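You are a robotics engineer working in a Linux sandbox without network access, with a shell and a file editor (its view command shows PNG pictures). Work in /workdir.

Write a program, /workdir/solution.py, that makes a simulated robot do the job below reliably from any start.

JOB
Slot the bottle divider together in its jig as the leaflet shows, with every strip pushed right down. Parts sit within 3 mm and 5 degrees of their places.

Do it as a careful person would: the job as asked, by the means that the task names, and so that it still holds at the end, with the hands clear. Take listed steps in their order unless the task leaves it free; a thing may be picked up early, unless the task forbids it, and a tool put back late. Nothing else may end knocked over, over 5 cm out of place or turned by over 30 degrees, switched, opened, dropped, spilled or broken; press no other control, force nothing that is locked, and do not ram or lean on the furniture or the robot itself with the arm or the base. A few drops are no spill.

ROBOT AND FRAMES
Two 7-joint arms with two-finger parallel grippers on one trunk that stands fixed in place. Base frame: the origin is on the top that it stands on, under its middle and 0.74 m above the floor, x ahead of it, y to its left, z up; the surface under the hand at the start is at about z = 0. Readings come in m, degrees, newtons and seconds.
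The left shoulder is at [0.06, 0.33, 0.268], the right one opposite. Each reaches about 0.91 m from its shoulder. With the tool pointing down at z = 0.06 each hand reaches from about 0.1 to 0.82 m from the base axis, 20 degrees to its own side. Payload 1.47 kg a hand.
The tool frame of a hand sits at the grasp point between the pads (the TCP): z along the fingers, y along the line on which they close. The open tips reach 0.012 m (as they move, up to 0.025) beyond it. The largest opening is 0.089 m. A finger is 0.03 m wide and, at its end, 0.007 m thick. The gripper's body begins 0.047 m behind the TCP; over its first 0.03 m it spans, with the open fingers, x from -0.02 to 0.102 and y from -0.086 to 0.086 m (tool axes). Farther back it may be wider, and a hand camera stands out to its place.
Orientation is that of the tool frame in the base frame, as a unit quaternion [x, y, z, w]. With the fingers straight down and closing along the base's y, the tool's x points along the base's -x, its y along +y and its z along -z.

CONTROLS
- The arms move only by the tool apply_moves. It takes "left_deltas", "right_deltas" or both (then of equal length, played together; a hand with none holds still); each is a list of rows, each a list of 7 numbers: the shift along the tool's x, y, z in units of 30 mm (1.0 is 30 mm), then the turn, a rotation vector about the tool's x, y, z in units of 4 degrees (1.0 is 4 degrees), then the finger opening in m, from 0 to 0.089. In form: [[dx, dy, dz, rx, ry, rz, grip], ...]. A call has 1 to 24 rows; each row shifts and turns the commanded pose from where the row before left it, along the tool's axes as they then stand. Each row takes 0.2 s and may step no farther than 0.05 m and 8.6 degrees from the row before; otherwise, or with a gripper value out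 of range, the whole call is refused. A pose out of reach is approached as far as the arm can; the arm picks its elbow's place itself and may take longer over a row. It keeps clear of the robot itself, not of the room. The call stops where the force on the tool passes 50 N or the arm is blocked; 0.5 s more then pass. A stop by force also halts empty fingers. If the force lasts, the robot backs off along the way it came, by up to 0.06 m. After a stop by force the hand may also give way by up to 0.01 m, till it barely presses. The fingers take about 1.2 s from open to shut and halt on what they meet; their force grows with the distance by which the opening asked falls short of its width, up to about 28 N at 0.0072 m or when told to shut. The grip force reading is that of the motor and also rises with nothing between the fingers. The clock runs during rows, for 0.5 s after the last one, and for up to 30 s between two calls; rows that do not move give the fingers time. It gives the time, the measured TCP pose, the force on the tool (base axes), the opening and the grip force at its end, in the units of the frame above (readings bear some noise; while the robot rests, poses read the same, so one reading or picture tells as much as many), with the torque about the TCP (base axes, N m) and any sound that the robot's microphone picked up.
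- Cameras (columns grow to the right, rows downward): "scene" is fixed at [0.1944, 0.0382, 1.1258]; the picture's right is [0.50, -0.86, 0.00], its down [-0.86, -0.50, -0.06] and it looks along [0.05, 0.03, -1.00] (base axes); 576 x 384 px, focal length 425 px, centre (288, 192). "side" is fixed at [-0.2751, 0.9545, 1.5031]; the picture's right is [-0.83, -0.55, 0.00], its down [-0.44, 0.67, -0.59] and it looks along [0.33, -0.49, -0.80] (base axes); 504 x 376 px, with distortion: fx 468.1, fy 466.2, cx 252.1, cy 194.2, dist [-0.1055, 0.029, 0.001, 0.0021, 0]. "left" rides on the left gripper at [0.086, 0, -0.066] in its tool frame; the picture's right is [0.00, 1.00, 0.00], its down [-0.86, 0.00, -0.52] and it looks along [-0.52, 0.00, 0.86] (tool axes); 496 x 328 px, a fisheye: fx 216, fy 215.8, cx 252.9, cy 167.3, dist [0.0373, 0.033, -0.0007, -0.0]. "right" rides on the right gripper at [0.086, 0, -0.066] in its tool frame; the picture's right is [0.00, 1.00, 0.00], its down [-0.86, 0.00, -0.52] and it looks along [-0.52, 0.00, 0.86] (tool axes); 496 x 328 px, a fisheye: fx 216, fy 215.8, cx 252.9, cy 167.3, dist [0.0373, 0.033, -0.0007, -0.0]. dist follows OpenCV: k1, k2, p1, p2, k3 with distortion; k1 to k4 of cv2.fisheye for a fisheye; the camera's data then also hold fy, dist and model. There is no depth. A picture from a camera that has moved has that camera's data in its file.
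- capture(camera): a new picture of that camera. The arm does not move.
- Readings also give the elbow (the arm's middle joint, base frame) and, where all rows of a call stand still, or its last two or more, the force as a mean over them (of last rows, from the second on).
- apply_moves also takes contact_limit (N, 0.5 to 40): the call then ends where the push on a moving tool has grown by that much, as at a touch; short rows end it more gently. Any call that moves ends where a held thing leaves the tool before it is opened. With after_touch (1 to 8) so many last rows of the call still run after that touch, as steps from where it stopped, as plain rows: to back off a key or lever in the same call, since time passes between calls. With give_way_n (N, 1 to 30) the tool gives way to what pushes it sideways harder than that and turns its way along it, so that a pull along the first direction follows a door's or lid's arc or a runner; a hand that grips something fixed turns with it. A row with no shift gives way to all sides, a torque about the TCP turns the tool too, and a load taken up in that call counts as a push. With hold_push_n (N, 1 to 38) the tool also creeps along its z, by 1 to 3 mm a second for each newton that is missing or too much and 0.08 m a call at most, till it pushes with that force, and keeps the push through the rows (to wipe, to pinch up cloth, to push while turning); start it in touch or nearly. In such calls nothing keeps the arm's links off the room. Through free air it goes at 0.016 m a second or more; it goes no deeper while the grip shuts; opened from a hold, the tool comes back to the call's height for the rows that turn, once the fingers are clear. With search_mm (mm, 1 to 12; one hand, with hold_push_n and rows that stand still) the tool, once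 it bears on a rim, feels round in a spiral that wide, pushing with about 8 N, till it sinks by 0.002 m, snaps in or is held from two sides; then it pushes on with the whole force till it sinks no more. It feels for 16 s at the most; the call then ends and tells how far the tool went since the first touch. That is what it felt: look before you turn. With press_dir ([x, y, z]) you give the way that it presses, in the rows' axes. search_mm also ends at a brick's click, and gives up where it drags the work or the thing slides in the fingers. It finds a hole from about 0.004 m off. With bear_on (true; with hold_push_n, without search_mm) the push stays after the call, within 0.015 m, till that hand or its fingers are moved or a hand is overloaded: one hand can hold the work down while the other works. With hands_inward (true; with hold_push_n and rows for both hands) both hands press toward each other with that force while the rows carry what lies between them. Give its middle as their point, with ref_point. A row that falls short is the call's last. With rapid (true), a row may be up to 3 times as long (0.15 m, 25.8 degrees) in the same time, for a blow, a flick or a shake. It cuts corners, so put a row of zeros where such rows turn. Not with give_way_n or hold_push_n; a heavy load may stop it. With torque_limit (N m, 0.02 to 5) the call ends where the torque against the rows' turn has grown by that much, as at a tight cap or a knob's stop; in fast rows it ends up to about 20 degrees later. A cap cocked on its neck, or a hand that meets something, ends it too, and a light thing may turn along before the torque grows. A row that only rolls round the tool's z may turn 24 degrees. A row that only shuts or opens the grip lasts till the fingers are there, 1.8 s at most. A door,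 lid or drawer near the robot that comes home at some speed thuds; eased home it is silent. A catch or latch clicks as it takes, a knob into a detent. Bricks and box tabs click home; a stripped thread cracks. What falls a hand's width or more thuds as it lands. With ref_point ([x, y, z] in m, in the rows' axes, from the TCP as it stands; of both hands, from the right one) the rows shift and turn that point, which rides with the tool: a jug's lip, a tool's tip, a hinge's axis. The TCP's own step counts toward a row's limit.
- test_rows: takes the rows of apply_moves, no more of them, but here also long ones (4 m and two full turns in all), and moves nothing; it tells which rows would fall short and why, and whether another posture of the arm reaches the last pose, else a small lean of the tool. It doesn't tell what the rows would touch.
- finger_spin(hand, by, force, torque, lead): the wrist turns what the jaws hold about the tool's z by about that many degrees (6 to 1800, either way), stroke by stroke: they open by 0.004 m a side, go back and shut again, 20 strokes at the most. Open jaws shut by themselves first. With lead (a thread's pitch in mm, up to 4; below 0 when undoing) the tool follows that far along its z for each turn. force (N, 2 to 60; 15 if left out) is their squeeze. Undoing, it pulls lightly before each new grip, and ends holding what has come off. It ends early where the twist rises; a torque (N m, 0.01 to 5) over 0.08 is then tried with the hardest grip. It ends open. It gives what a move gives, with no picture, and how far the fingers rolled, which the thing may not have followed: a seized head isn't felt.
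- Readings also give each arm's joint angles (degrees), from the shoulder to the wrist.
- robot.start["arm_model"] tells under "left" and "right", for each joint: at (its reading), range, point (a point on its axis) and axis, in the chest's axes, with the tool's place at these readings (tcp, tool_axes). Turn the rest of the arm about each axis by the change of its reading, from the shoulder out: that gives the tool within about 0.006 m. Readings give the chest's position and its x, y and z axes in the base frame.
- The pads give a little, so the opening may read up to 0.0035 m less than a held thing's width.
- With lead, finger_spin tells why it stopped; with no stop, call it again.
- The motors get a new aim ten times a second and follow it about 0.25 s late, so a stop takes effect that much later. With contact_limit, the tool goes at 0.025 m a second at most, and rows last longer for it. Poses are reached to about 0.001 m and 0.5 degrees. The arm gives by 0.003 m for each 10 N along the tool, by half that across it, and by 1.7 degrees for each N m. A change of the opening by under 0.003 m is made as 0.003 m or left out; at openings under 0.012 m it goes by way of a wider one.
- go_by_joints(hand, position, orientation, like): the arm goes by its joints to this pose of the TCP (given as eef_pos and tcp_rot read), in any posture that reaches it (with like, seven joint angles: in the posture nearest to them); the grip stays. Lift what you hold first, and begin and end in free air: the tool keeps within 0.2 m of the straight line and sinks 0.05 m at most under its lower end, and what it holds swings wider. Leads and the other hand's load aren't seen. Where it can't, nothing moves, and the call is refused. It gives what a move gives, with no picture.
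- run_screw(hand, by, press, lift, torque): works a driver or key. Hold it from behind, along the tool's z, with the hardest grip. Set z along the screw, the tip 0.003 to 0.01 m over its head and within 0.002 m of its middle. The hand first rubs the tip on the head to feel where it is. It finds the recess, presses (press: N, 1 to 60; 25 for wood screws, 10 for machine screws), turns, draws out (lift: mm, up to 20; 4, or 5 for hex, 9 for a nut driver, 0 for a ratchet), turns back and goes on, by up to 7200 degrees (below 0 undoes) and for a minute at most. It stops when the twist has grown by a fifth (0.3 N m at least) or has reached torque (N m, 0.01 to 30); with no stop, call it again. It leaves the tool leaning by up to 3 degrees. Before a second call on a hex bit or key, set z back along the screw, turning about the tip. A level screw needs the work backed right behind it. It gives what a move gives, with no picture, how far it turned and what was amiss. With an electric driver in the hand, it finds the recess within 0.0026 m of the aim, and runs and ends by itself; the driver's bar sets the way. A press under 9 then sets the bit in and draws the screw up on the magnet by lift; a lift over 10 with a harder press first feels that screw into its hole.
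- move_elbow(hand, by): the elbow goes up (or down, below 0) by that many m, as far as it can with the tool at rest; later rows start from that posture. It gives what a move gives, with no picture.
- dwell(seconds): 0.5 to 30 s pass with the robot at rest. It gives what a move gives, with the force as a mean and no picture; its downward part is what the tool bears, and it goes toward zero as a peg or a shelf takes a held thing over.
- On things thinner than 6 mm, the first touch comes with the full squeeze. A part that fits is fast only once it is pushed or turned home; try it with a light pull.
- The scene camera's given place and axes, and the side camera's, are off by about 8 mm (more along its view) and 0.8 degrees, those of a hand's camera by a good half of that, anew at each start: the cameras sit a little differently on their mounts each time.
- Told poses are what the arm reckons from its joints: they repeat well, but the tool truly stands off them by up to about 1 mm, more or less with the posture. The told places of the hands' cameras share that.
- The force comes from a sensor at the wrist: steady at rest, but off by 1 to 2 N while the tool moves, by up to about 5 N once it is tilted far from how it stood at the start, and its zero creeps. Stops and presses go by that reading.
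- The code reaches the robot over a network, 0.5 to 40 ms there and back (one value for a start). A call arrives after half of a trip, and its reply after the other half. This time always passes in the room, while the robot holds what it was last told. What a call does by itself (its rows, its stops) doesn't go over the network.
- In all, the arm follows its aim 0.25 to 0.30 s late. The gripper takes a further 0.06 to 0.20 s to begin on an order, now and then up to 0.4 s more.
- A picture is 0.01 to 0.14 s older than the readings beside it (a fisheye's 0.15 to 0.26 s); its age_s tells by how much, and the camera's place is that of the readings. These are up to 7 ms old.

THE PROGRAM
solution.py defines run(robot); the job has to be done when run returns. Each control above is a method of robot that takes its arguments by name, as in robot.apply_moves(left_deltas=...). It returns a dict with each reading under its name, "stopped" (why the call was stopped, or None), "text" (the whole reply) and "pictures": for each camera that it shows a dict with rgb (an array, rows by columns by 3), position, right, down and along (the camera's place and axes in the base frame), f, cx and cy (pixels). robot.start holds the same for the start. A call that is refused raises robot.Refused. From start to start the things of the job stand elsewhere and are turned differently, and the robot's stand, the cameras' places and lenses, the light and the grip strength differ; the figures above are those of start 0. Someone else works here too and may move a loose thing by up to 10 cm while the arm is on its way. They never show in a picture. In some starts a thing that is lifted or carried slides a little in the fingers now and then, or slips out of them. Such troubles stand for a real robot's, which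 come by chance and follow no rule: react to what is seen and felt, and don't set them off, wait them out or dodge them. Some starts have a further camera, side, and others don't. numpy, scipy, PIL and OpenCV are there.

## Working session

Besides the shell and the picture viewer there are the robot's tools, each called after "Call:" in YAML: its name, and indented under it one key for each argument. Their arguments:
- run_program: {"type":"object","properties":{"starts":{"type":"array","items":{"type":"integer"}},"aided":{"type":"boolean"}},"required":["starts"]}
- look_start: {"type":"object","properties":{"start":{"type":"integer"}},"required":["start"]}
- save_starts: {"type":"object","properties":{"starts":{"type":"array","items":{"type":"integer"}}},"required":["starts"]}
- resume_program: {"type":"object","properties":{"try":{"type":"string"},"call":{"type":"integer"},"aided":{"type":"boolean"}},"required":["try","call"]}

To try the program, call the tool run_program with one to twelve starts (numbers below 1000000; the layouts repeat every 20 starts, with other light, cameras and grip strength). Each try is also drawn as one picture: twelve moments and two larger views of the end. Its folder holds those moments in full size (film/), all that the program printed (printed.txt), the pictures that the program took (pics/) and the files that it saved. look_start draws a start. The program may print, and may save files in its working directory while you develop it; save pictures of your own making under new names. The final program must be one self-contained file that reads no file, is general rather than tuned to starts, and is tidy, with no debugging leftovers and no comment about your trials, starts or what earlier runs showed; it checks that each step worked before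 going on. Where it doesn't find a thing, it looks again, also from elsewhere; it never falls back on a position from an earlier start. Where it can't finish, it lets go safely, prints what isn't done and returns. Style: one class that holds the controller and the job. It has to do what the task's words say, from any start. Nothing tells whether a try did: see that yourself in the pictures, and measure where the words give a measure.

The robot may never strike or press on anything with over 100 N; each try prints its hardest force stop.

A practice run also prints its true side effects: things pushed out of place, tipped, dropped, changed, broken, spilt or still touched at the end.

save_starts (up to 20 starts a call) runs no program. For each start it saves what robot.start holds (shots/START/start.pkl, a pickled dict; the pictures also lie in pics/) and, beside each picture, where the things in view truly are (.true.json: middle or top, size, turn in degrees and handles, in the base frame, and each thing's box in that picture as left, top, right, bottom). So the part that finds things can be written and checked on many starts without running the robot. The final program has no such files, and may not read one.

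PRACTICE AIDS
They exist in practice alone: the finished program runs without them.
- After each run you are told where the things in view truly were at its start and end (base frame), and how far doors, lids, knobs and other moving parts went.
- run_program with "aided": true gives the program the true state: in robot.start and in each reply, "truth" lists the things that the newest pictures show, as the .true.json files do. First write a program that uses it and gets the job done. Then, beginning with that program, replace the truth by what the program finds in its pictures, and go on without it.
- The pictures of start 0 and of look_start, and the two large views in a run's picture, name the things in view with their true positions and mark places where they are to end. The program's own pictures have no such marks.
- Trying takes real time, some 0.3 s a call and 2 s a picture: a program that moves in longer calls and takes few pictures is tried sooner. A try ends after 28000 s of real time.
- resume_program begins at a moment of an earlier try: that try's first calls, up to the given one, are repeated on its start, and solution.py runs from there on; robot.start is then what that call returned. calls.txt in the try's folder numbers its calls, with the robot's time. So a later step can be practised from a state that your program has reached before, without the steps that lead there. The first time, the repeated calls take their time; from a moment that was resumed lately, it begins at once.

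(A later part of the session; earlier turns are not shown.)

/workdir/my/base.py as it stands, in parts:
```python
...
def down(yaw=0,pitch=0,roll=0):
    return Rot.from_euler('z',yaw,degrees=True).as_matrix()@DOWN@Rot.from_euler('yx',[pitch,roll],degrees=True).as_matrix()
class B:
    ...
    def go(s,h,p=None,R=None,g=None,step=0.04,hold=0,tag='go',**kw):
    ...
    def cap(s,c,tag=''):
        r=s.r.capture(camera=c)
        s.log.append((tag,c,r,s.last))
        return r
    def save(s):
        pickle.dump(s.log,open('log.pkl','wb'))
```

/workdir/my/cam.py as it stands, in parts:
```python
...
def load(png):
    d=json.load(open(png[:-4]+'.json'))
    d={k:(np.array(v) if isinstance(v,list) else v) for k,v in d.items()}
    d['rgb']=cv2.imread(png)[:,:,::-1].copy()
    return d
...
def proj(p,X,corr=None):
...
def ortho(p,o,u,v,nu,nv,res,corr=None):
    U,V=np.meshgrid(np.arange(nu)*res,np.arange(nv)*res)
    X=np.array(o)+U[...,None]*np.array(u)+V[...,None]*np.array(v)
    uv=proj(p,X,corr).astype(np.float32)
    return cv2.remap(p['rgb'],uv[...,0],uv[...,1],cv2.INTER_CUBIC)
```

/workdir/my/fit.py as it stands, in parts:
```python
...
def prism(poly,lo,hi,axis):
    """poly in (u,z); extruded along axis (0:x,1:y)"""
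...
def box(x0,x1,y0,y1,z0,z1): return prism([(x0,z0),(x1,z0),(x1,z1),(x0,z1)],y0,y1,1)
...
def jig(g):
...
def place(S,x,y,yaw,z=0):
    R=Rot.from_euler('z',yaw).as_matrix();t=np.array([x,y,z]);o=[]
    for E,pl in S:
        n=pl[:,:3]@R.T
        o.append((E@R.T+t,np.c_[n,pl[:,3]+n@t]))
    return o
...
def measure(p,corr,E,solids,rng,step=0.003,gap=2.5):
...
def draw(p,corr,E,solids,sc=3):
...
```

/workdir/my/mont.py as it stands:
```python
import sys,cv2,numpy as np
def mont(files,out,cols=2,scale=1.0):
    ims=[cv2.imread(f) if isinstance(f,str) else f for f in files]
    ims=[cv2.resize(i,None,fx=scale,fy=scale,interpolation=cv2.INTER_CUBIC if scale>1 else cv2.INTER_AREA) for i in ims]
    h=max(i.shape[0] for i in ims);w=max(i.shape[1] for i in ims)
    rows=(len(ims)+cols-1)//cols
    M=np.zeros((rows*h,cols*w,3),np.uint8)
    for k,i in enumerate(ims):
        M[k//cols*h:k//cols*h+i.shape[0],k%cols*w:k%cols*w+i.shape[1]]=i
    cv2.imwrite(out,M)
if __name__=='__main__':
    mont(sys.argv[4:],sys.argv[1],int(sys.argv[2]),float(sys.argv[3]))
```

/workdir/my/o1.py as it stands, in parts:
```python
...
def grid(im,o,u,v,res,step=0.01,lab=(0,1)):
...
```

```bash
cd /workdir; for s in 6 8 9 10; do echo == $s; grep -B5 -A24 'DROP [a-z]' runs/006_start$s/log.txt | grep -v '^left_\|^right_\|^chest\|^DROP \[\|joints allow' | cut -c1-230 | head -9; done; python3 my/mont.py my/a.png 3 1.2 $(ls runs/006_start8/pics/*.png | tail -3) $(ls runs/006_start10/pics/*.png | tail -3); grep -B3 -A3 'SLIP insert' runs/006_start7/log.txt | cut -c1-200
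```

```text
== 6
go l [325. 409.  76.] err [-1.   0.4  0.4] ang [-0.23  0.11  0.  ] F [0.4, -3.1, 0.1] T [-0.04, 0.02, -0.05] op 0.0032 24.8 t 73.9 
     truth [0.325, 0.409, 0.047] 0.0 1 [0.012, 0.082] rel [-1.1 -0.3 29.4]
go l [325. 409. 180.] err [-0.7  0.4  0.6] ang [0.   0.   0.11] F [0.0, -0.2, -0.3] T [0.02, 0.03, 0.0] op 0.0 23.2 t 75.2 stopped in row 3 (left hand): the held thing left the tool; the comman
     truth [0.326, 0.409, 0.047] 0.0 0 [0.012, 0.082] rel [ -1.7  -0.4 133.6]
SLIP lift long [ -0.6  -0.1 104.2] 0 75.2
DROP lift time: 75.2
stopped in row 3 (left hand): the held thing left the tool; the commanded pose is now the measured one
  dwell l [324.3 409.4 180.6] err [ 0.   0.  -0.1] ang [ 0.11  0.11 -0.  ] F [0.5, -0.2, -0.3] T [0.03, 0.1, -0.01] op 0.0 22.5 t 76.7 
LEAF [{'name': 'leaflet', 'centre': [0.589, -0.103, 0.133], 'size': [0.42, 0.193, 0.265], 'yaw': -88.0, 'tilt': 0, 'foot_top_z': [0.0, 0.265]}] [{'name': 'leaflet', 'centre': [0.589, -0.103, 0.133], 'size': [0.42, 0.193, 0.265], '
== 8
go l [375. 211. 180.] err [-0.7  0.5  0.4] ang [ 0.11  0.   -0.11] F [0.4, 0.0, -0.1] T [-0.02, 0.05, 0.0] op 0.0029 25.4 t 8.4 
     truth [0.375, 0.212, 0.151] 0.0 0 [0.116, 0.186] rel [-0.7  0.4 29.4]
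go l [375. 111. 180.] err [-0.6 -1.1  0.5] ang [ 0.23  0.   -0.11] F [0.4, -0.2, 0.0] T [0.02, 0.05, 0.0] op 0.0 22.7 t 9.5 stopped in row 3 (left hand): the held thing left the tool; the comman heard: thud
     truth [0.376, 0.167, 0.033] -1.0 21 [0.0, 0.066] rel [ -1.5  56.5 147.7]
SLIP carry long [ -0.8  56.1 118.3] 21 9.5
DROP carry time: 9.5
heard: thud
stopped in row 3 (left hand): the held thing left the tool; the commanded pose is now the measured one
  dwell l [374.4 109.9 180.5] err [-0.1  0.  -0.1] ang [-0.11  0.   -0.  ] F [0.2, 0.2, 0.1] T [-0.04, 0.04, 0.0] op 0.0 22.3 t 11.0 
== 9
go r [ 357.5 -411.    76. ] err [-0.6 -0.1  0.6] ang [0.11 0.23 0.  ] F [-0.2, 0.1, 0.0] T [0.01, -0.04, 0.01] op 0.0029 24.9 t 154.7 
     truth [0.335, -0.411, 0.047] 0.0 0 [0.012, 0.082] rel [21.8  0.  29.7]
go r [ 357.5 -411.   180. ] err [-0.4  0.1  0.4] ang [ 0.   -0.23  0.  ] F [-0.6, 0.1, -0.2] T [-0.01, -0.07, -0.01] op 0.0 22.7 t 155.9 stopped in row 3 (right hand): the held thing left the tool; the comma
     truth [0.339, -0.411, 0.047] 0.0 0 [0.012, 0.082] rel [ 18.6  -0.1 133.3]
SLIP lift short [ -3.1  -0.1 103.6] 0 155.9
DROP lift time: 155.9
stopped in row 3 (right hand): the held thing left the tool; the commanded pose is now the measured one
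  dwell r [ 357.1 -410.9  180.4] err [ 0.1 -0.1  0. ] ang [0.   0.23 0.  ] F [-0.3, -0.1, 0.0] T [0.02, -0.05, -0.01] op 0.0 22.4 t 157.4 
LEAF [{'name': 'leaflet', 'centre': [0.61, -0.122, 0.133], 'size': [0.42, 0.193, 0.265], 'yaw': -84.0, 'tilt': 0, 'foot_top_z': [0.0, 0.265]}] [{'name': 'leaflet', 'centre': [0.61, -0.122, 0.133], 'size': [0.42, 0.193, 0.265], 'ya
== 10
go r [ 357.5 -339.   180. ] err [-0.8  0.8  0.2] ang [0.   0.11 0.11] F [0.2, 0.0, 0.0] T [-0.01, 0.03, -0.01] op 0.0029 25.5 t 121.7 
     truth [0.335, -0.338, 0.151] 0.0 0 [0.116, 0.186] rel [21.6  0.2 29.2]
go r [352.5  15.  180. ] err [   3.4 -235.9    0.5] ang [-0.34  0.11  0.  ] F [-0.1, 0.0, -0.1] T [0.0, -0.04, 0.01] op 0.0 22.3 t 122.8 stopped in row 4 (right hand): the held thing left the tool; the comma
     truth [0.335, -0.28, 0.044] 0.0 90 [0.042, 0.045] rel [ 20.6 -58.3 136.9]
SLIP carry2 short [ -1.  -58.5 107.7] 90 122.8
DROP carry2 time: 122.8
stopped in row 4 (right hand): the held thing left the tool; the commanded pose is now the measured one
  dwell r [ 355.9 -220.9  180.5] err [ 0.   0.2 -0.1] ang [ 0.11  0.   -0.  ] F [0.0, 0.1, 0.0] T [-0.01, -0.02, 0.0] op 0.0 22.5 t 124.3 
LEAF [{'name': 'leaflet', 'centre': [0.633, -0.047, 0.133], 'size': [0.42, 0.193, 0.265], 'yaw': -82.0, 'tilt': 0, 'foot_top_z': [0.0, 0.265]}] [{'name': 'leaflet', 'centre': [0.633, -0.047, 0.133], 'size': [0.42, 0.193, 0.265], '
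     truth [0.235, -0.079, 0.102] 90.0 0 [0.066, 0.137] rel [-0.5 -0.1 28.9]
go l [235.  -80.4  75.8] err [ 0.1  1.9 12.5] ang [ 0.08  0.08 -0.16] F [-4.5, 16.9, 28.8] T [0.31, 0.28, -0.04] op 0.0033 25.7 t 71.5 
     truth [0.236, -0.079, 0.06] 90.0 4 [0.012, 0.108] rel [ 0.5 -0.9 28.3]
SLIP insert long [ 1.  -0.9 -0.6] 4 71.5
go l [235.  -80.4  75.8] err [-0.1  2.3 12.5] ang [ 0.08 -0.08 -0.16] F [0.1, 0.0, -0.2] T [0.01, 0.02, 0.0] op 0.02 0.0 t 73.8 
go l [235.  -80.4 140. ] err [-0.5  0.4  1.5] ang [ 0.08 -0.08 -0.16] F [0.0, -0.1, -0.2] T [0.02, -0.01, -0.01] op 0.02 0.1 t 74.9 
long 4
```

View /workdir/my/a.png

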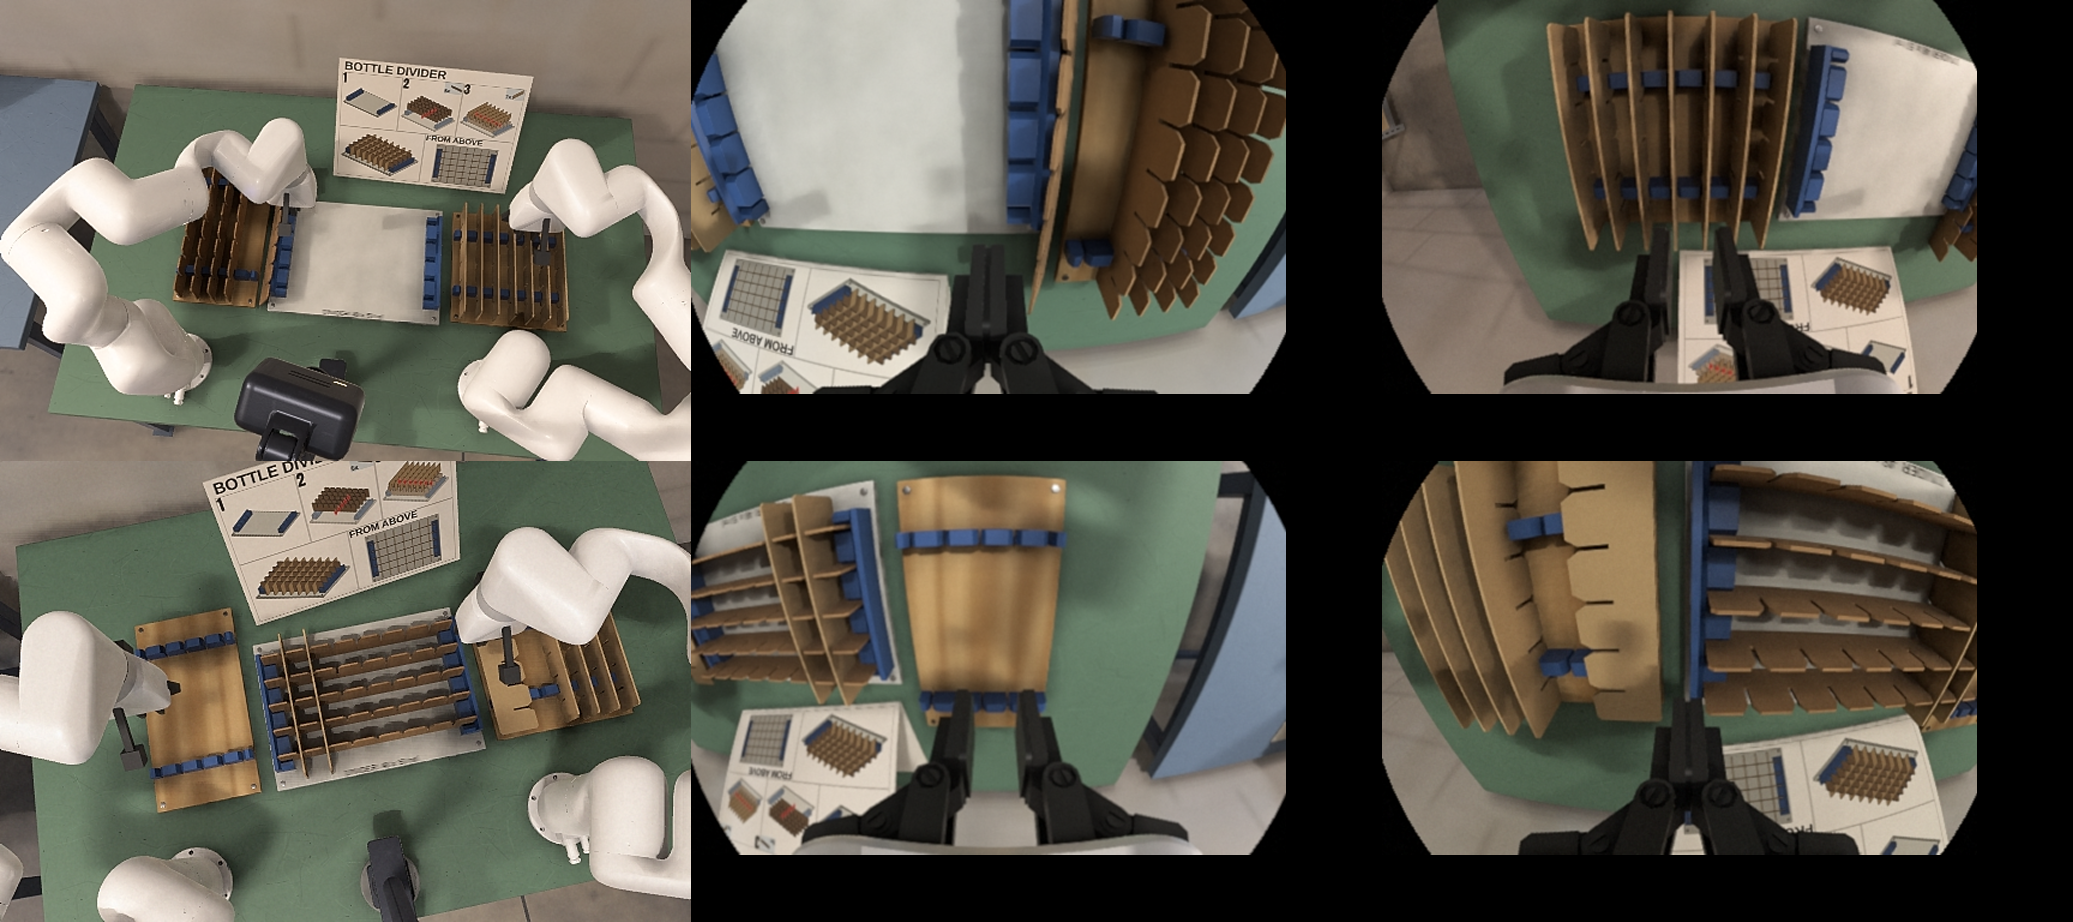

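```bash
cd /workdir; cat > my/e5.py <<'E'
import builtins
LOG=open('log.txt','w')
def print(*a): builtins.print(*a,file=LOG,flush=True)
def things(r,name): return [t for t in r.get('truth',[]) if t['name'].startswith(name)]
def run(robot):
    b=B(robot)
    L=sorted(things(robot.start,'long'),key=lambda t:t['centre'][1]);S=sorted(things(robot.start,'short'),key=lambda t:-t['centre'][1])
    J=np.array([0.28,0.07])
    def look(h,p,R,tag,g=None):
        b.go(h,p,R,g,hold=3);b.cap(h,tag)
    b.go('right',[0.3,-0.10,0.26],down(-90),0.02)
    look('left',[0.36,0.12,0.24],down(0,0,75),'grip20',0.0)
    for g in(0.0,0.045,0.07,0.08,0.089):
        b.go('right',g=g,hold=3);b.cap('left','grip%d'%(g*1000));b.cap('right','own')
    b.go('right',[0.3,-0.10,0.26],down(0),0.02,hold=3);b.cap('left','gripside')
    b.go('right',[0.3,-0.3,0.25],down(0),0.02)
    b.go('left',[0.3,0.25,0.25],down(0),0.02)
    for h,name,T in(('left','long',L),('right','short',S)):
        for k,t in enumerate(T):
            c=np.array(t['centre']);sg=1 if h=='left' else -1
            off=0.0225*(name=='short')
            if k in(0,2,len(T)-1):
                for dx,dy,z,roll in((0.02,-0.08,0.2,0),(-0.03,-0.11,0.15,25),(0.03,0.05,0.25,0)):
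                    look(h,[c[0]+dx,c[1]+sg*dy,z],down(0,0,-sg*roll),f'{name}{k}')
            b.go(h,[c[0]+off,c[1],0.14],down(0),0.02)
            b.go(h,[c[0]+off,c[1],0.076])
            b.go(h,g=0.0,hold=1)
            b.go(h,[c[0]+off,c[1],0.18])
            if name=='long':
                p=np.array([J[0]+0.045*(2-k),J[1],0.18]);R=down(90)
                b.go(h,[c[0],c[1]-0.1,0.18])
            else: p=np.array([J[0]+off,J[1]+0.045*(3-k),0.18]);R=down(0)
            b.go(h,p,R)
            p[2]=0.13 if name=='long' else 0.16
            b.go(h,p,hold=2)
            if k==3:b.cap(h,'held');b.cap('left' if h=='right' else 'right','watch')
            p[2]=0.076
            b.go(h,p,step=0.01)
            b.go(h,g=0.02,hold=1)
            p[2]=0.14;b.go(h,p)
        c=np.array(T[len(T)//2]['centre'])
        for dx,dy,z,yaw in((0.0,0,0.22,0),(0.0,-0.1,0.2,0),(0,0.04,0.2,90),(0,-0.1,0.14,90),(0.05,0.05,0.12,0)):
            look(h,[c[0]+dx,c[1]+sg*dy,z],down(sg*yaw),f'{name}empty')
        if h=='left': b.go(h,[0.33,0.30,0.24],down(0,0,35))
    b.save()
E
cat my/base.py my/e5.py > solution.py
```

```text
(no output)
```

Call:
run_program:
  starts: [0]
  aided: true

```text
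start 0: the program ran to its end; ended at 277 s after 196 calls; force stops 0; side effects: none; picture: runs/007_start0/film.png
truly, at the start (base frame, m): long divider strip middle [0.325, 0.459, 0.047], turned 0.0 degrees; long divider strip middle [0.325, 0.422, 0.047], turned 0.0 degrees; long divider strip middle [0.325, 0.385, 0.047], turned 0.0 degrees; long divider strip middle [0.325, 0.348, 0.047], turned 0.0 degrees; long divider strip middle [0.325, 0.311, 0.047], turned 0.0 degrees; short divider strip middle [0.285, -0.167, 0.047], turned 0.0 degrees; short divider strip middle [0.285, -0.203, 0.047], turned 0.0 degrees; short divider strip middle [0.285, -0.239, 0.047], turned 0.0 degrees; short divider strip middle [0.285, -0.275, 0.047], turned 0.0 degrees; short divider strip middle [0.285, -0.311, 0.047], turned 0.0 degrees; short divider strip middle [0.285, -0.347, 0.047], turned 0.0 degrees; short divider strip middle [0.285, -0.383, 0.047], turned 0.0 degrees; leaflet middle [0.571, 0.028, 0.133], turned -93.0 degrees
truly, at the end (base frame, m): long divider strip middle [0.19, 0.07, 0.047], turned 90.0 degrees; long divider strip middle [0.235, 0.07, 0.047], turned 90.0 degrees; long divider strip middle [0.28, 0.07, 0.047], turned 90.0 degrees; long divider strip middle [0.325, 0.07, 0.047], turned 90.0 degrees; long divider strip middle [0.37, 0.07, 0.047], turned 90.0 degrees; short divider strip middle [0.28, 0.205, 0.047], turned 0.0 degrees; short divider strip middle [0.28, 0.159, 0.047], turned 0.0 degrees; short divider strip middle [0.28, 0.115, 0.047], turned 0.0 degrees; short divider strip middle [0.28, 0.069, 0.047], turned 0.0 degrees; short divider strip middle [0.28, 0.024, 0.047], turned 0.0 degrees; short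 divider strip middle [0.28, -0.021, 0.047], turned 0.0 degrees; short divider strip middle [0.281, -0.066, 0.047], turned 0.0 degrees; leaflet middle [0.571, 0.028, 0.133], turned -93.0 degrees
```

```bash
cd /workdir; cat > my/g1.py <<'E'
from o1 import *
log=pickle.load(open('runs/007_start0/log.pkl','rb'))
print([(i,l[0],l[1]) for i,l in enumerate(log)])
g,per=pickle.load(open('my/g.pkl','rb'));cl=np.array([g['left%d'%i] for i in range(6)])
ims=[]
for tag,c,r,last in log:
    if tag in('grip0','grip20','grip70','grip89','gripside'):
        p0=np.array(last['right_eef_pos']);print(tag,last['right_opening'])
        p=r['pictures'][c];res=0.0004;w=0.115
        dy=0.015 if tag!='gripside' else 0.01
        o=np.array([-w,dy,0.2]);u=[1,0,0];v=[0,0,-1]
        ims.append(grid(ortho(p,p0+o,u,v,int(2*w/res),int(0.24/res),res,cl),o,u,v,res))
mont(ims,'my/a.png',3)
E
python3 my/g1.py
```

```text
[(0, 'grip20', 'left'), (1, 'grip0', 'left'), (2, 'own', 'right'), (3, 'grip45', 'left'), (4, 'own', 'right'), (5, 'grip70', 'left'), (6, 'own', 'right'), (7, 'grip80', 'left'), (8, 'own', 'right'), (9, 'grip89', 'left'), (10, 'own', 'right'), (11, 'gripside', 'left'), (12, 'long0', 'left'), (13, 'long0', 'left'), (14, 'long0', 'left'), (15, 'long2', 'left'), (16, 'long2', 'left'), (17, 'long2', 'left'), (18, 'held', 'left'), (19, 'watch', 'right'), (20, 'long4', 'left'), (21, 'long4', 'left'), (22, 'long4', 'left'), (23, 'longempty', 'left'), (24, 'longempty', 'left'), (25, 'longempty', 'left'), (26, 'longempty', 'left'), (27, 'longempty', 'left'), (28, 'short0', 'right'), (29, 'short0', 'right'), (30, 'short0', 'right'), (31, 'short2', 'right'), (32, 'short2', 'right'), (33, 'short2', 'right'), (34, 'held', 'right'), (35, 'watch', 'left'), (36, 'short6', 'right'), (37, 'short6',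 'right'), (38, 'short6', 'right'), (39, 'shortempty', 'right'), (40, 'shortempty', 'right'), (41, 'shortempty', 'right'), (42, 'shortempty', 'right'), (43, 'shortempty', 'right')]
grip20 0.02
grip0 0.0
grip70 0.0704
grip89 0.0888
gripside 0.02
```

View /workdir/my/a.png

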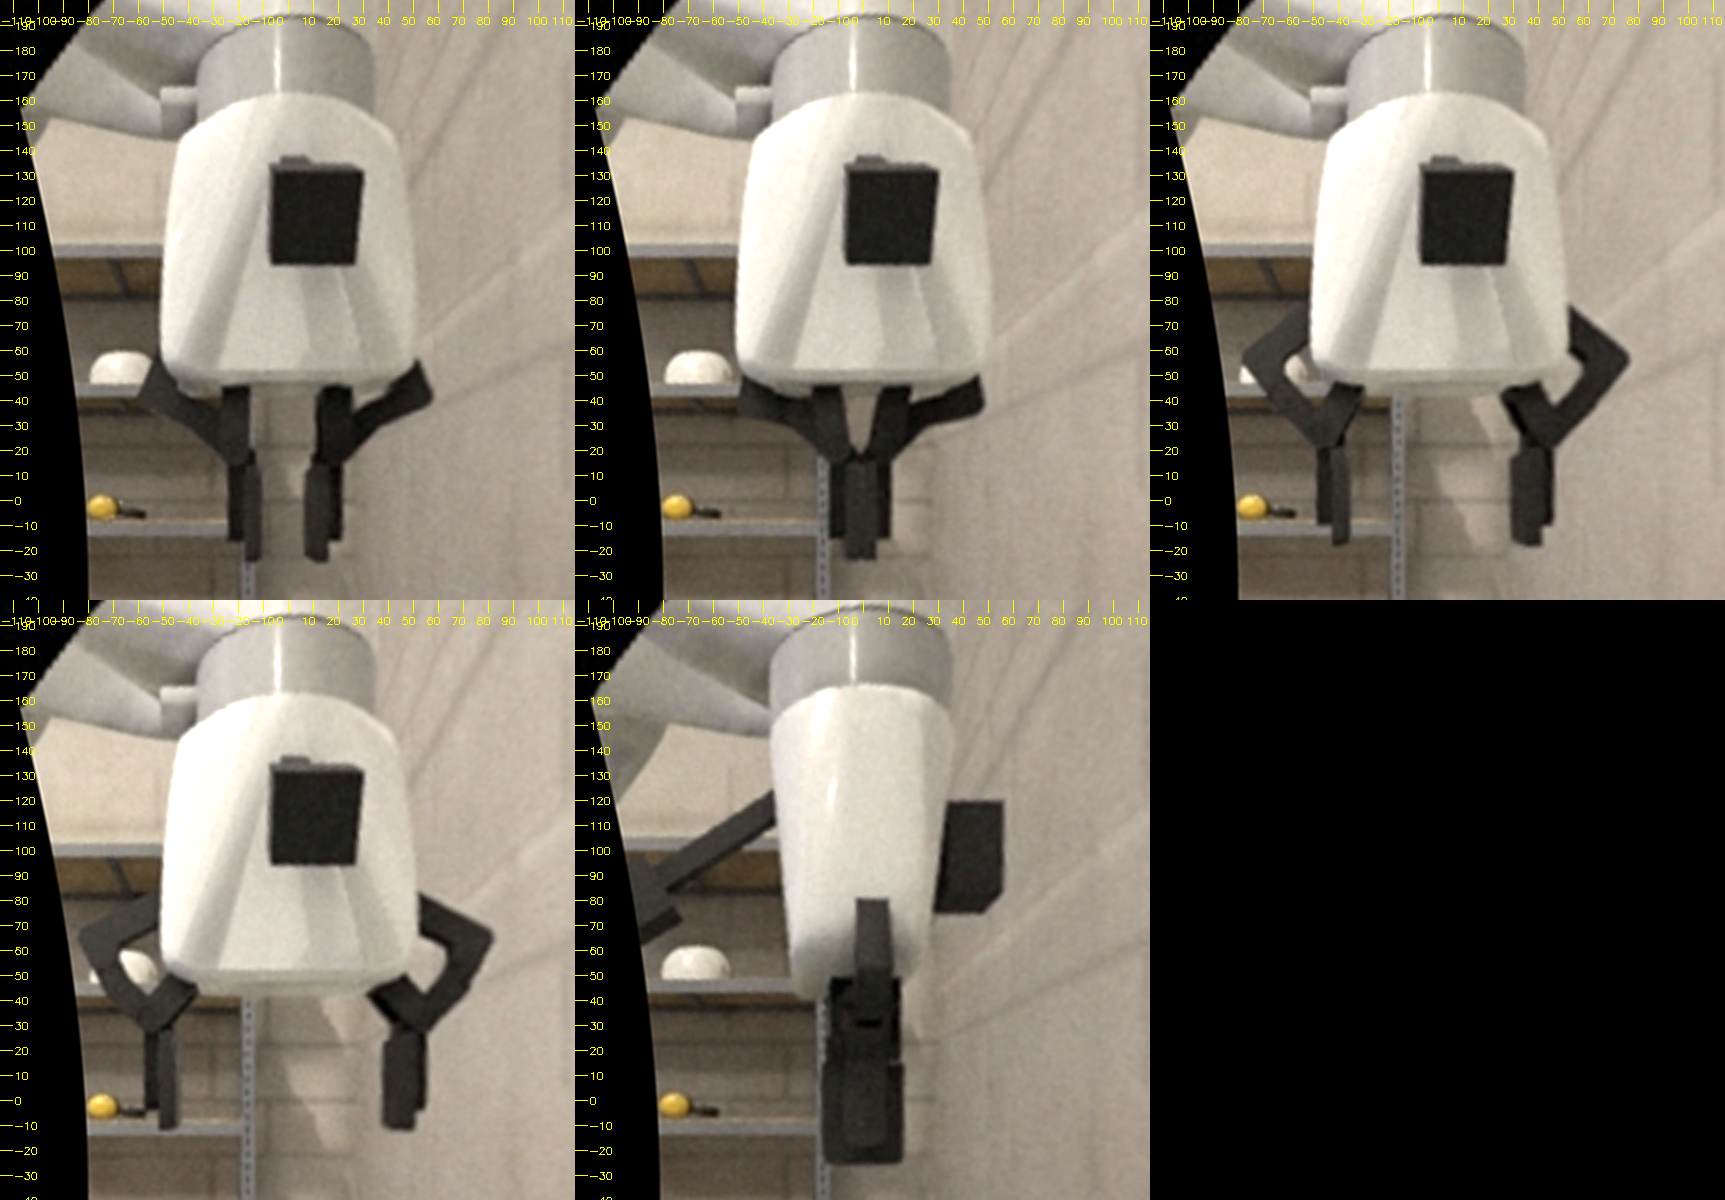

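```bash
cd /workdir; cat > my/g2.py <<'E'
from o1 import *
log=pickle.load(open('runs/007_start0/log.pkl','rb'))
mont([log[i][2]['pictures'][log[i][1]]['rgb'][:,:,::-1] for i in(12,16,18,19,23,26,31,32,34,35,39,42)],'my/a.png',3,1.2)
E
python3 my/g2.py
```

```text
(no output)
```

View /workdir/my/a.png

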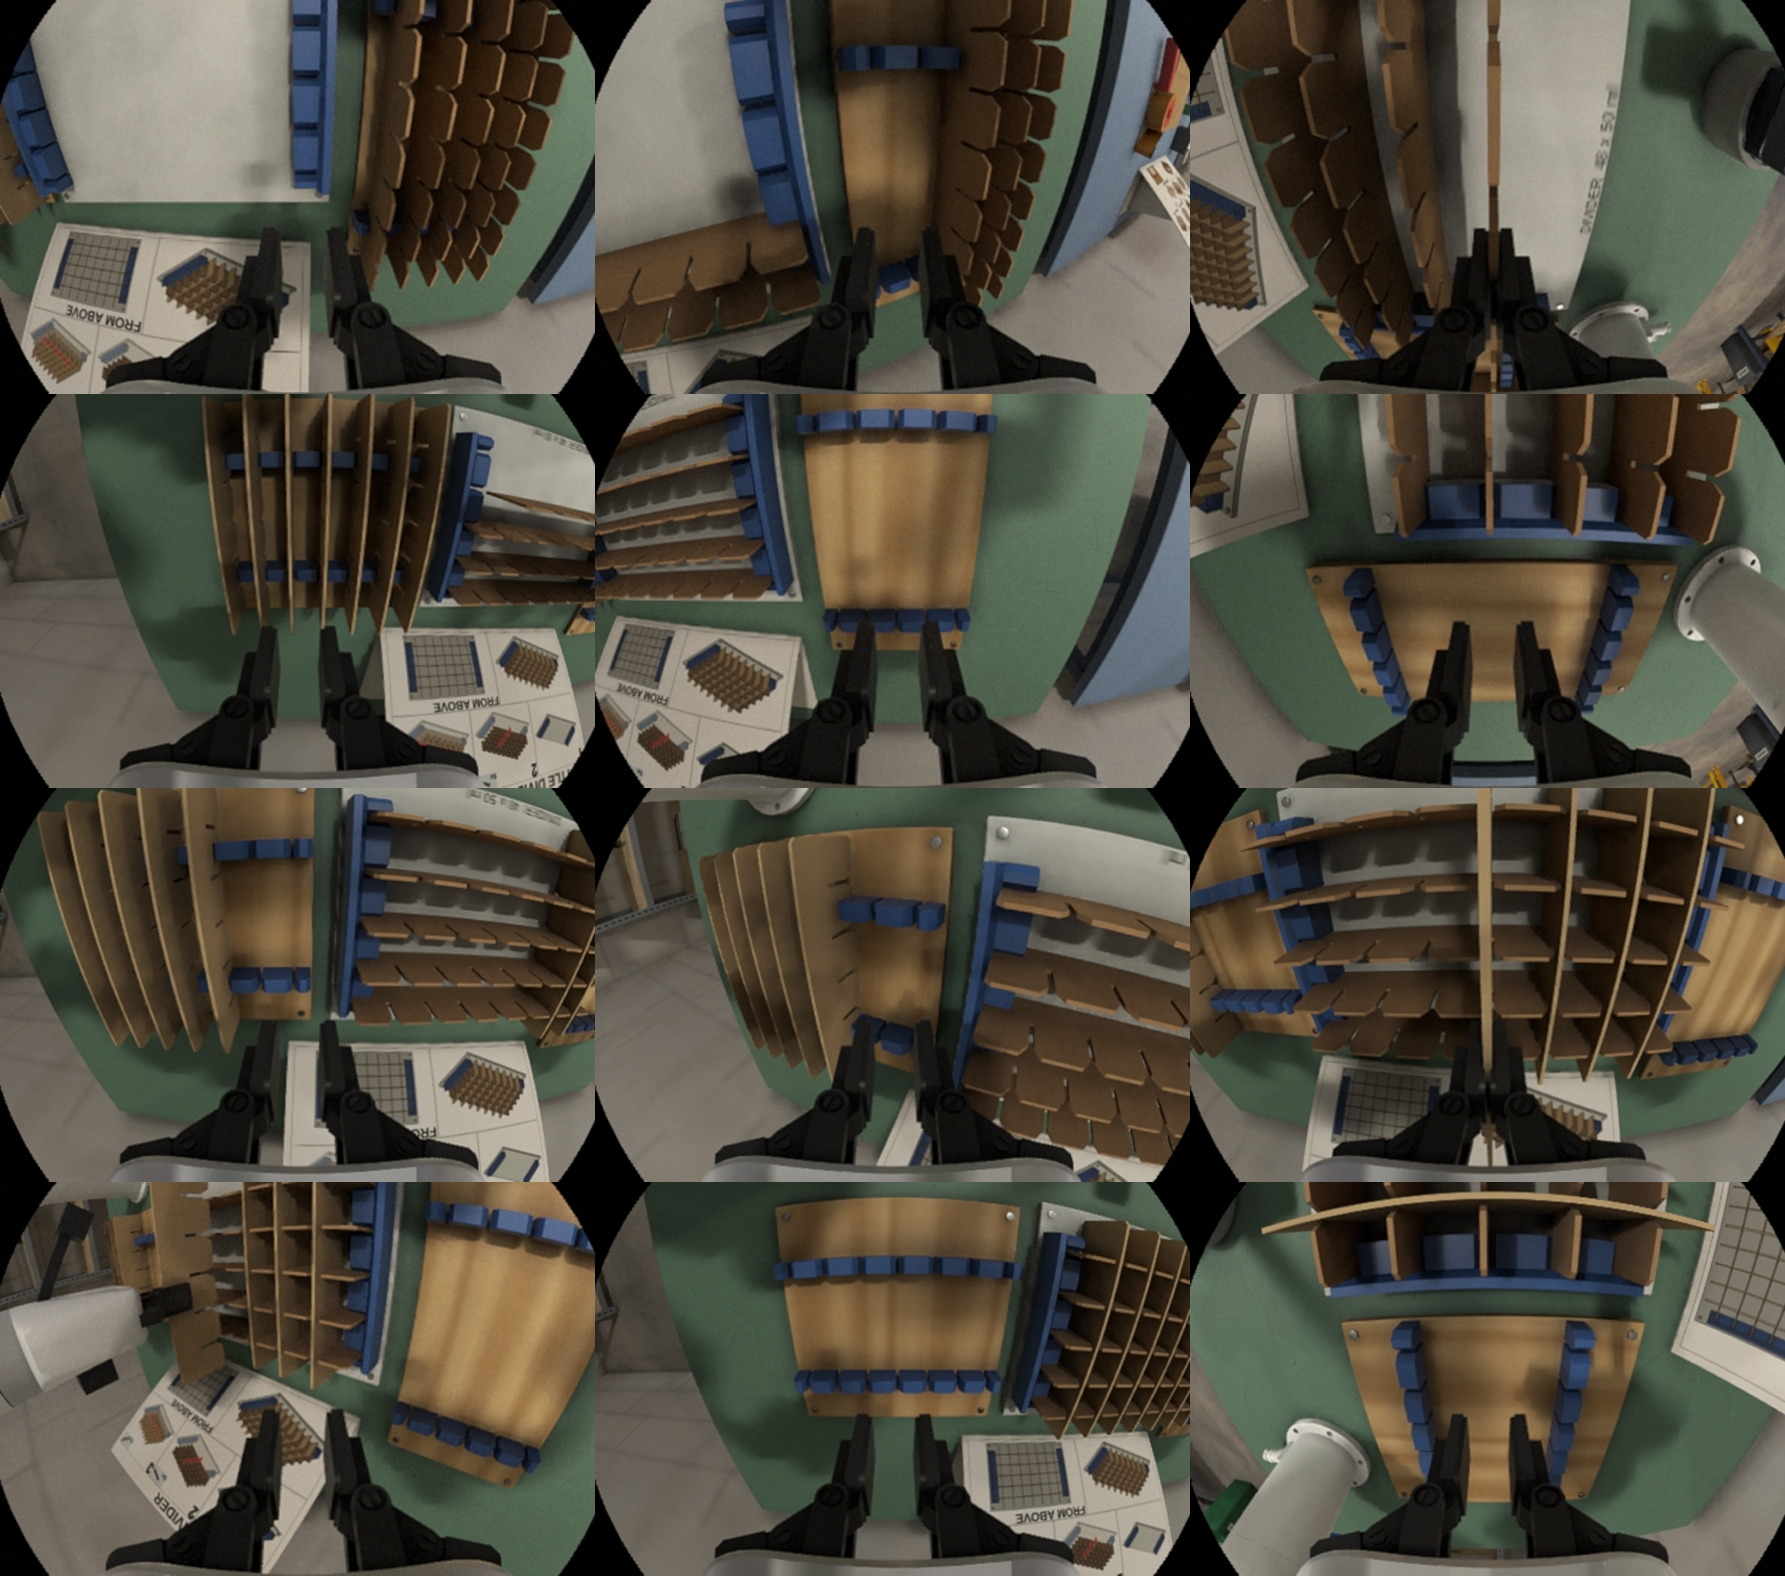

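```bash
cd /workdir; cat > my/f3.py <<'E'
from fit import *
import fit
from mont import mont
fit.OFF=0.0
np.set_printoptions(suppress=True,linewidth=200)
log=pickle.load(open('runs/004_start0/log.pkl','rb'))+pickle.load(open('runs/007_start0/log.pkl','rb'))[12:]
log=[l for l in log if l[0] not in('held','watch')]
log=log[0:21:2]+log[21:]
g0,_=pickle.load(open('my/g.pkl','rb'))
g=dict(px=0.14,py=0.192,pz=0.012,tz=0.0435,cd=0.008,sw=0.0036,cw=0.005,pitch=0.045,ex=0.108,iy=0.154,wy=0.176,wzc=0.042,wz=0.051,wcw=0.005,oy=0.188,wx=0.108,
 LX=0.325,LY=0.385,Lbx=0.15,Lby=0.092,Lcx=0.11,Lex=0.09,SX=0.285,SY=-0.275,Sbx=0.125,Sby=0.128,Scx=0.067,Sex=0.125,rct=0.008,rz=0.042,rcd=0.008,rcw=0.005,rsw=0.004,
 ssw=0.0036,scw=0.006,scd=0.011,sd=0.036,la=0.175,sa=0.13,th=0.003,sh=0.07)
def rack(g,K,n,p):
    S=[box(-g[K+'bx'],g[K+'bx'],-g[K+'by'],g[K+'by'],0,0.012)]
    z0=0.012;z1=g['rz'];zc=z1-g['rcd'];w=g['rsw']/2;cw=g['rcw']
    for s in(-1,1):
        for k in range(-1,n):
            a=(k-(n-1)/2)*p+w;b=a+p-2*w
            L=[(a,z0),(a,zc),(a+cw,z1)];R=[(b-cw,z1),(b,zc),(b,z0)]
            if k==-1:L=[(-g[K+'ex'],z0),(-g[K+'ex'],z1)]
            if k==n-1:R=[(g[K+'ex'],z1),(g[K+'ex'],z0)]
            S.append(prism(L+R,s*g[K+'cx']-g['rct'],s*g[K+'cx']+g['rct'],0))
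    return place(S,g[K+'X'],g[K+'Y'],0)
def strip(g,long):
    n=7 if long else 5;a=g['la'] if long else g['sa'];H=g['sh'];w=g['ssw']/2;t=g['th']/2
    zf=(lambda d:0.012+H-d) if long else (lambda d:0.012+d)
    S=[];E=[];out=[(-a,H),(-a,0)]
    for k in range(n):
        x=(k-(n-1)/2)*0.045
        out+=[(x-w-g['scw'],0),(x-w,g['scd']),(x-w,g['sd']),(x+w,g['sd']),(x+w,g['scd']),(x+w+g['scw'],0)]
    out+=[(a,0),(a,H)]
    for y in(-t,t):
        Q=np.array([(x,y,zf(d)) for x,d in out]);E+=[(Q[i-1],Q[i]) for i in range(len(Q))]
    S=[box(-a,a,-t,t,zf(g['sd']),zf(H))[1]]
    for k in range(n+1):
        l=out[0:2] if k==0 else out[6*k-1:6*k+2];r=out[-2:] if k==n else out[6*k+2:6*k+5]
        S.append(prism([(x,zf(d)) for x,d in l+r],-t,t,1)[1])
    return [(np.array(E),S[0])]+[(np.zeros((0,2,3)),s) for s in S[1:]]
def model(g,l,cache=None):
    if 'base' not in cache: cache.update(base=place(jig(g),0.28,0.07,0)+rack(g,'L',5,0.037)+rack(g,'S',7,0.036),L=strip(g,1),S=strip(g,0))
    S=list(cache['base']);tag=l[0]
    nl=0 if tag=='' else 5 if tag.startswith('short') or tag=='longempty' else int(tag[-1]);ns=0 if not tag.startswith('short') else 7 if tag=='shortempty' else int(tag[-1])
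    for k in range(5): S+=place(cache['L'],*((0.28+0.045*(2-k),0.07,np.pi/2) if k<nl else (0.325,0.311+0.037*k,0)))
    for k in range(7): S+=place(cache['S'],*((0.28,0.07+0.045*(3-k),0) if k<ns else (0.285,-0.167-0.036*k,0)))
    return np.concatenate([s[0] for s in S]),[s[1] for s in S]
pics=[l[2]['pictures'][l[1]] for l in log]
per=np.array([[g0[l[1]+str(i)] for i in range(6)] for l in log]);per0=per.copy()
def one(p,c,E,m):
    idx,t,uv,nm,w=m
    return ((proj(p,E[idx,0]+(E[idx,1]-E[idx,0])*t[:,None],c)-uv)*nm).sum(1)*w
def Es(g):
    c={};d={}
    for l in log:
        if l[0] not in d:d[l[0]]=model(g,l,c)
    return [d[l[0]] for l in log]
def step(keys,rng):
    MS=Es(g);M=[measure(p,c,E,so,rng,step=0.004) for p,c,(E,so) in zip(pics,per,MS)]
    nk=len(keys);N=nk+6*len(pics)
    for it in range(2):
        MS=Es(g);dE=[Es({**g,k:g[k]+1e-5}) for k in keys]
        H=np.zeros((N,N));b=np.zeros(N);allr=[]
        for i,(p,m) in enumerate(zip(pics,M)):
            r=one(p,per[i],MS[i][0],m);allr.append(r)
            J=np.stack([one(p,per[i],d[i][0],m)-r for d in dE]+[one(p,per[i]+1e-5*e,MS[i][0],m)-r for e in np.eye(6)],1)/1e-5
            w=1/(1+(r/max(0.3,rng/5))**2);ix=np.r_[:nk,nk+6*i:nk+6*i+6]
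            H[np.ix_(ix,ix)]+=J.T@(J*w[:,None]);b[ix]-=J.T@(w*r)
        H[np.arange(nk),np.arange(nk)]+=1e5
        H[np.arange(nk,N),np.arange(nk,N)]+=3e5;b[nk:]-=3e5*(per-per0).ravel()
        d=np.linalg.solve(H,b)
        for k,v in zip(keys,d):g[k]+=v
        per[:]+=d[nk:].reshape(-1,6)
    print(rng,len(np.concatenate(allr)),np.median(np.abs(np.concatenate(allr))),flush=True)
keys=[k for k in g if k not in('pz','pitch','LY','SY','th','sh')]
for rng in(6,5,4): step([k for k in keys if k[0] in 'LS'],rng)
for rng in(3,2,2,1.5,1.5): step(keys,rng)
print({k:float(round(v*1000,2)) for k,v in g.items()})
for h in('left','right'):
    q=np.array([e for l,e in zip(log,per) if l[1]==h]);print(h,np.round(q.mean(0)*1e3,2),np.round(q.std(0)*1e3,2))
pickle.dump((g,per),open('my/g3.pkl','wb'))
MS=Es(g);tags=[l[0] for l in log]
mont([draw(pics[i],per[i],*MS[i],2) for i in(1,tags.index('long2')+1,tags.index('longempty'),tags.index('short2')+1)],'my/a.png',2)
E
export OMP_NUM_THREADS=1; time python3 my/f3.py
```

```text
6 39692 0.36518897716403215
5 39186 0.295087801724897
4 39114 0.24744663898135388
3 37789 0.17336797250348004
2 36675 0.14093586814001255
2 36595 0.1381567134784351
1.5 36769 0.13341354959165994
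1.5 36854 0.13225601559614575
{'px': 139.44, 'py': 192.46, 'pz': 12.0, 'tz': 43.93, 'cd': 7.17, 'sw': 3.82, 'cw': 4.86, 'pitch': 45.0, 'ex': 107.5, 'iy': 153.64, 'wy': 175.38, 'wzc': 42.23, 'wz': 49.11, 'wcw': 4.86, 'oy': 187.32, 'wx': 107.63, 'LX': 324.98, 'LY': 385.0, 'Lbx': 136.38, 'Lby': 93.48, 'Lcx': 112.65, 'Lex': 91.7, 'SX': 284.96, 'SY': -275.0, 'Sbx': 134.48, 'Sby': 127.51, 'Scx': 67.53, 'Sex': 125.94, 'rct': 7.85, 'rz': 41.7, 'rcd': 6.92, 'rcw': 4.78, 'rsw': 3.84, 'ssw': 3.75, 'scw': 5.99, 'scd': 10.05, 'sd': 35.63, 'la': 174.88, 'sa': 129.81, 'th': 3.0, 'sh': 70.0}
left [-0.13  3.02  2.92 -8.    6.88  3.57] [0.45 0.28 0.32 0.78 0.63 0.6 ]
right [ 2.69 -1.56 -6.26 -6.46  2.06  0.37] [0.64 0.35 0.34 0.73 0.99 0.5 ]
real	3m58.299s
user	3m13.040s
sys	0m45.093s
```

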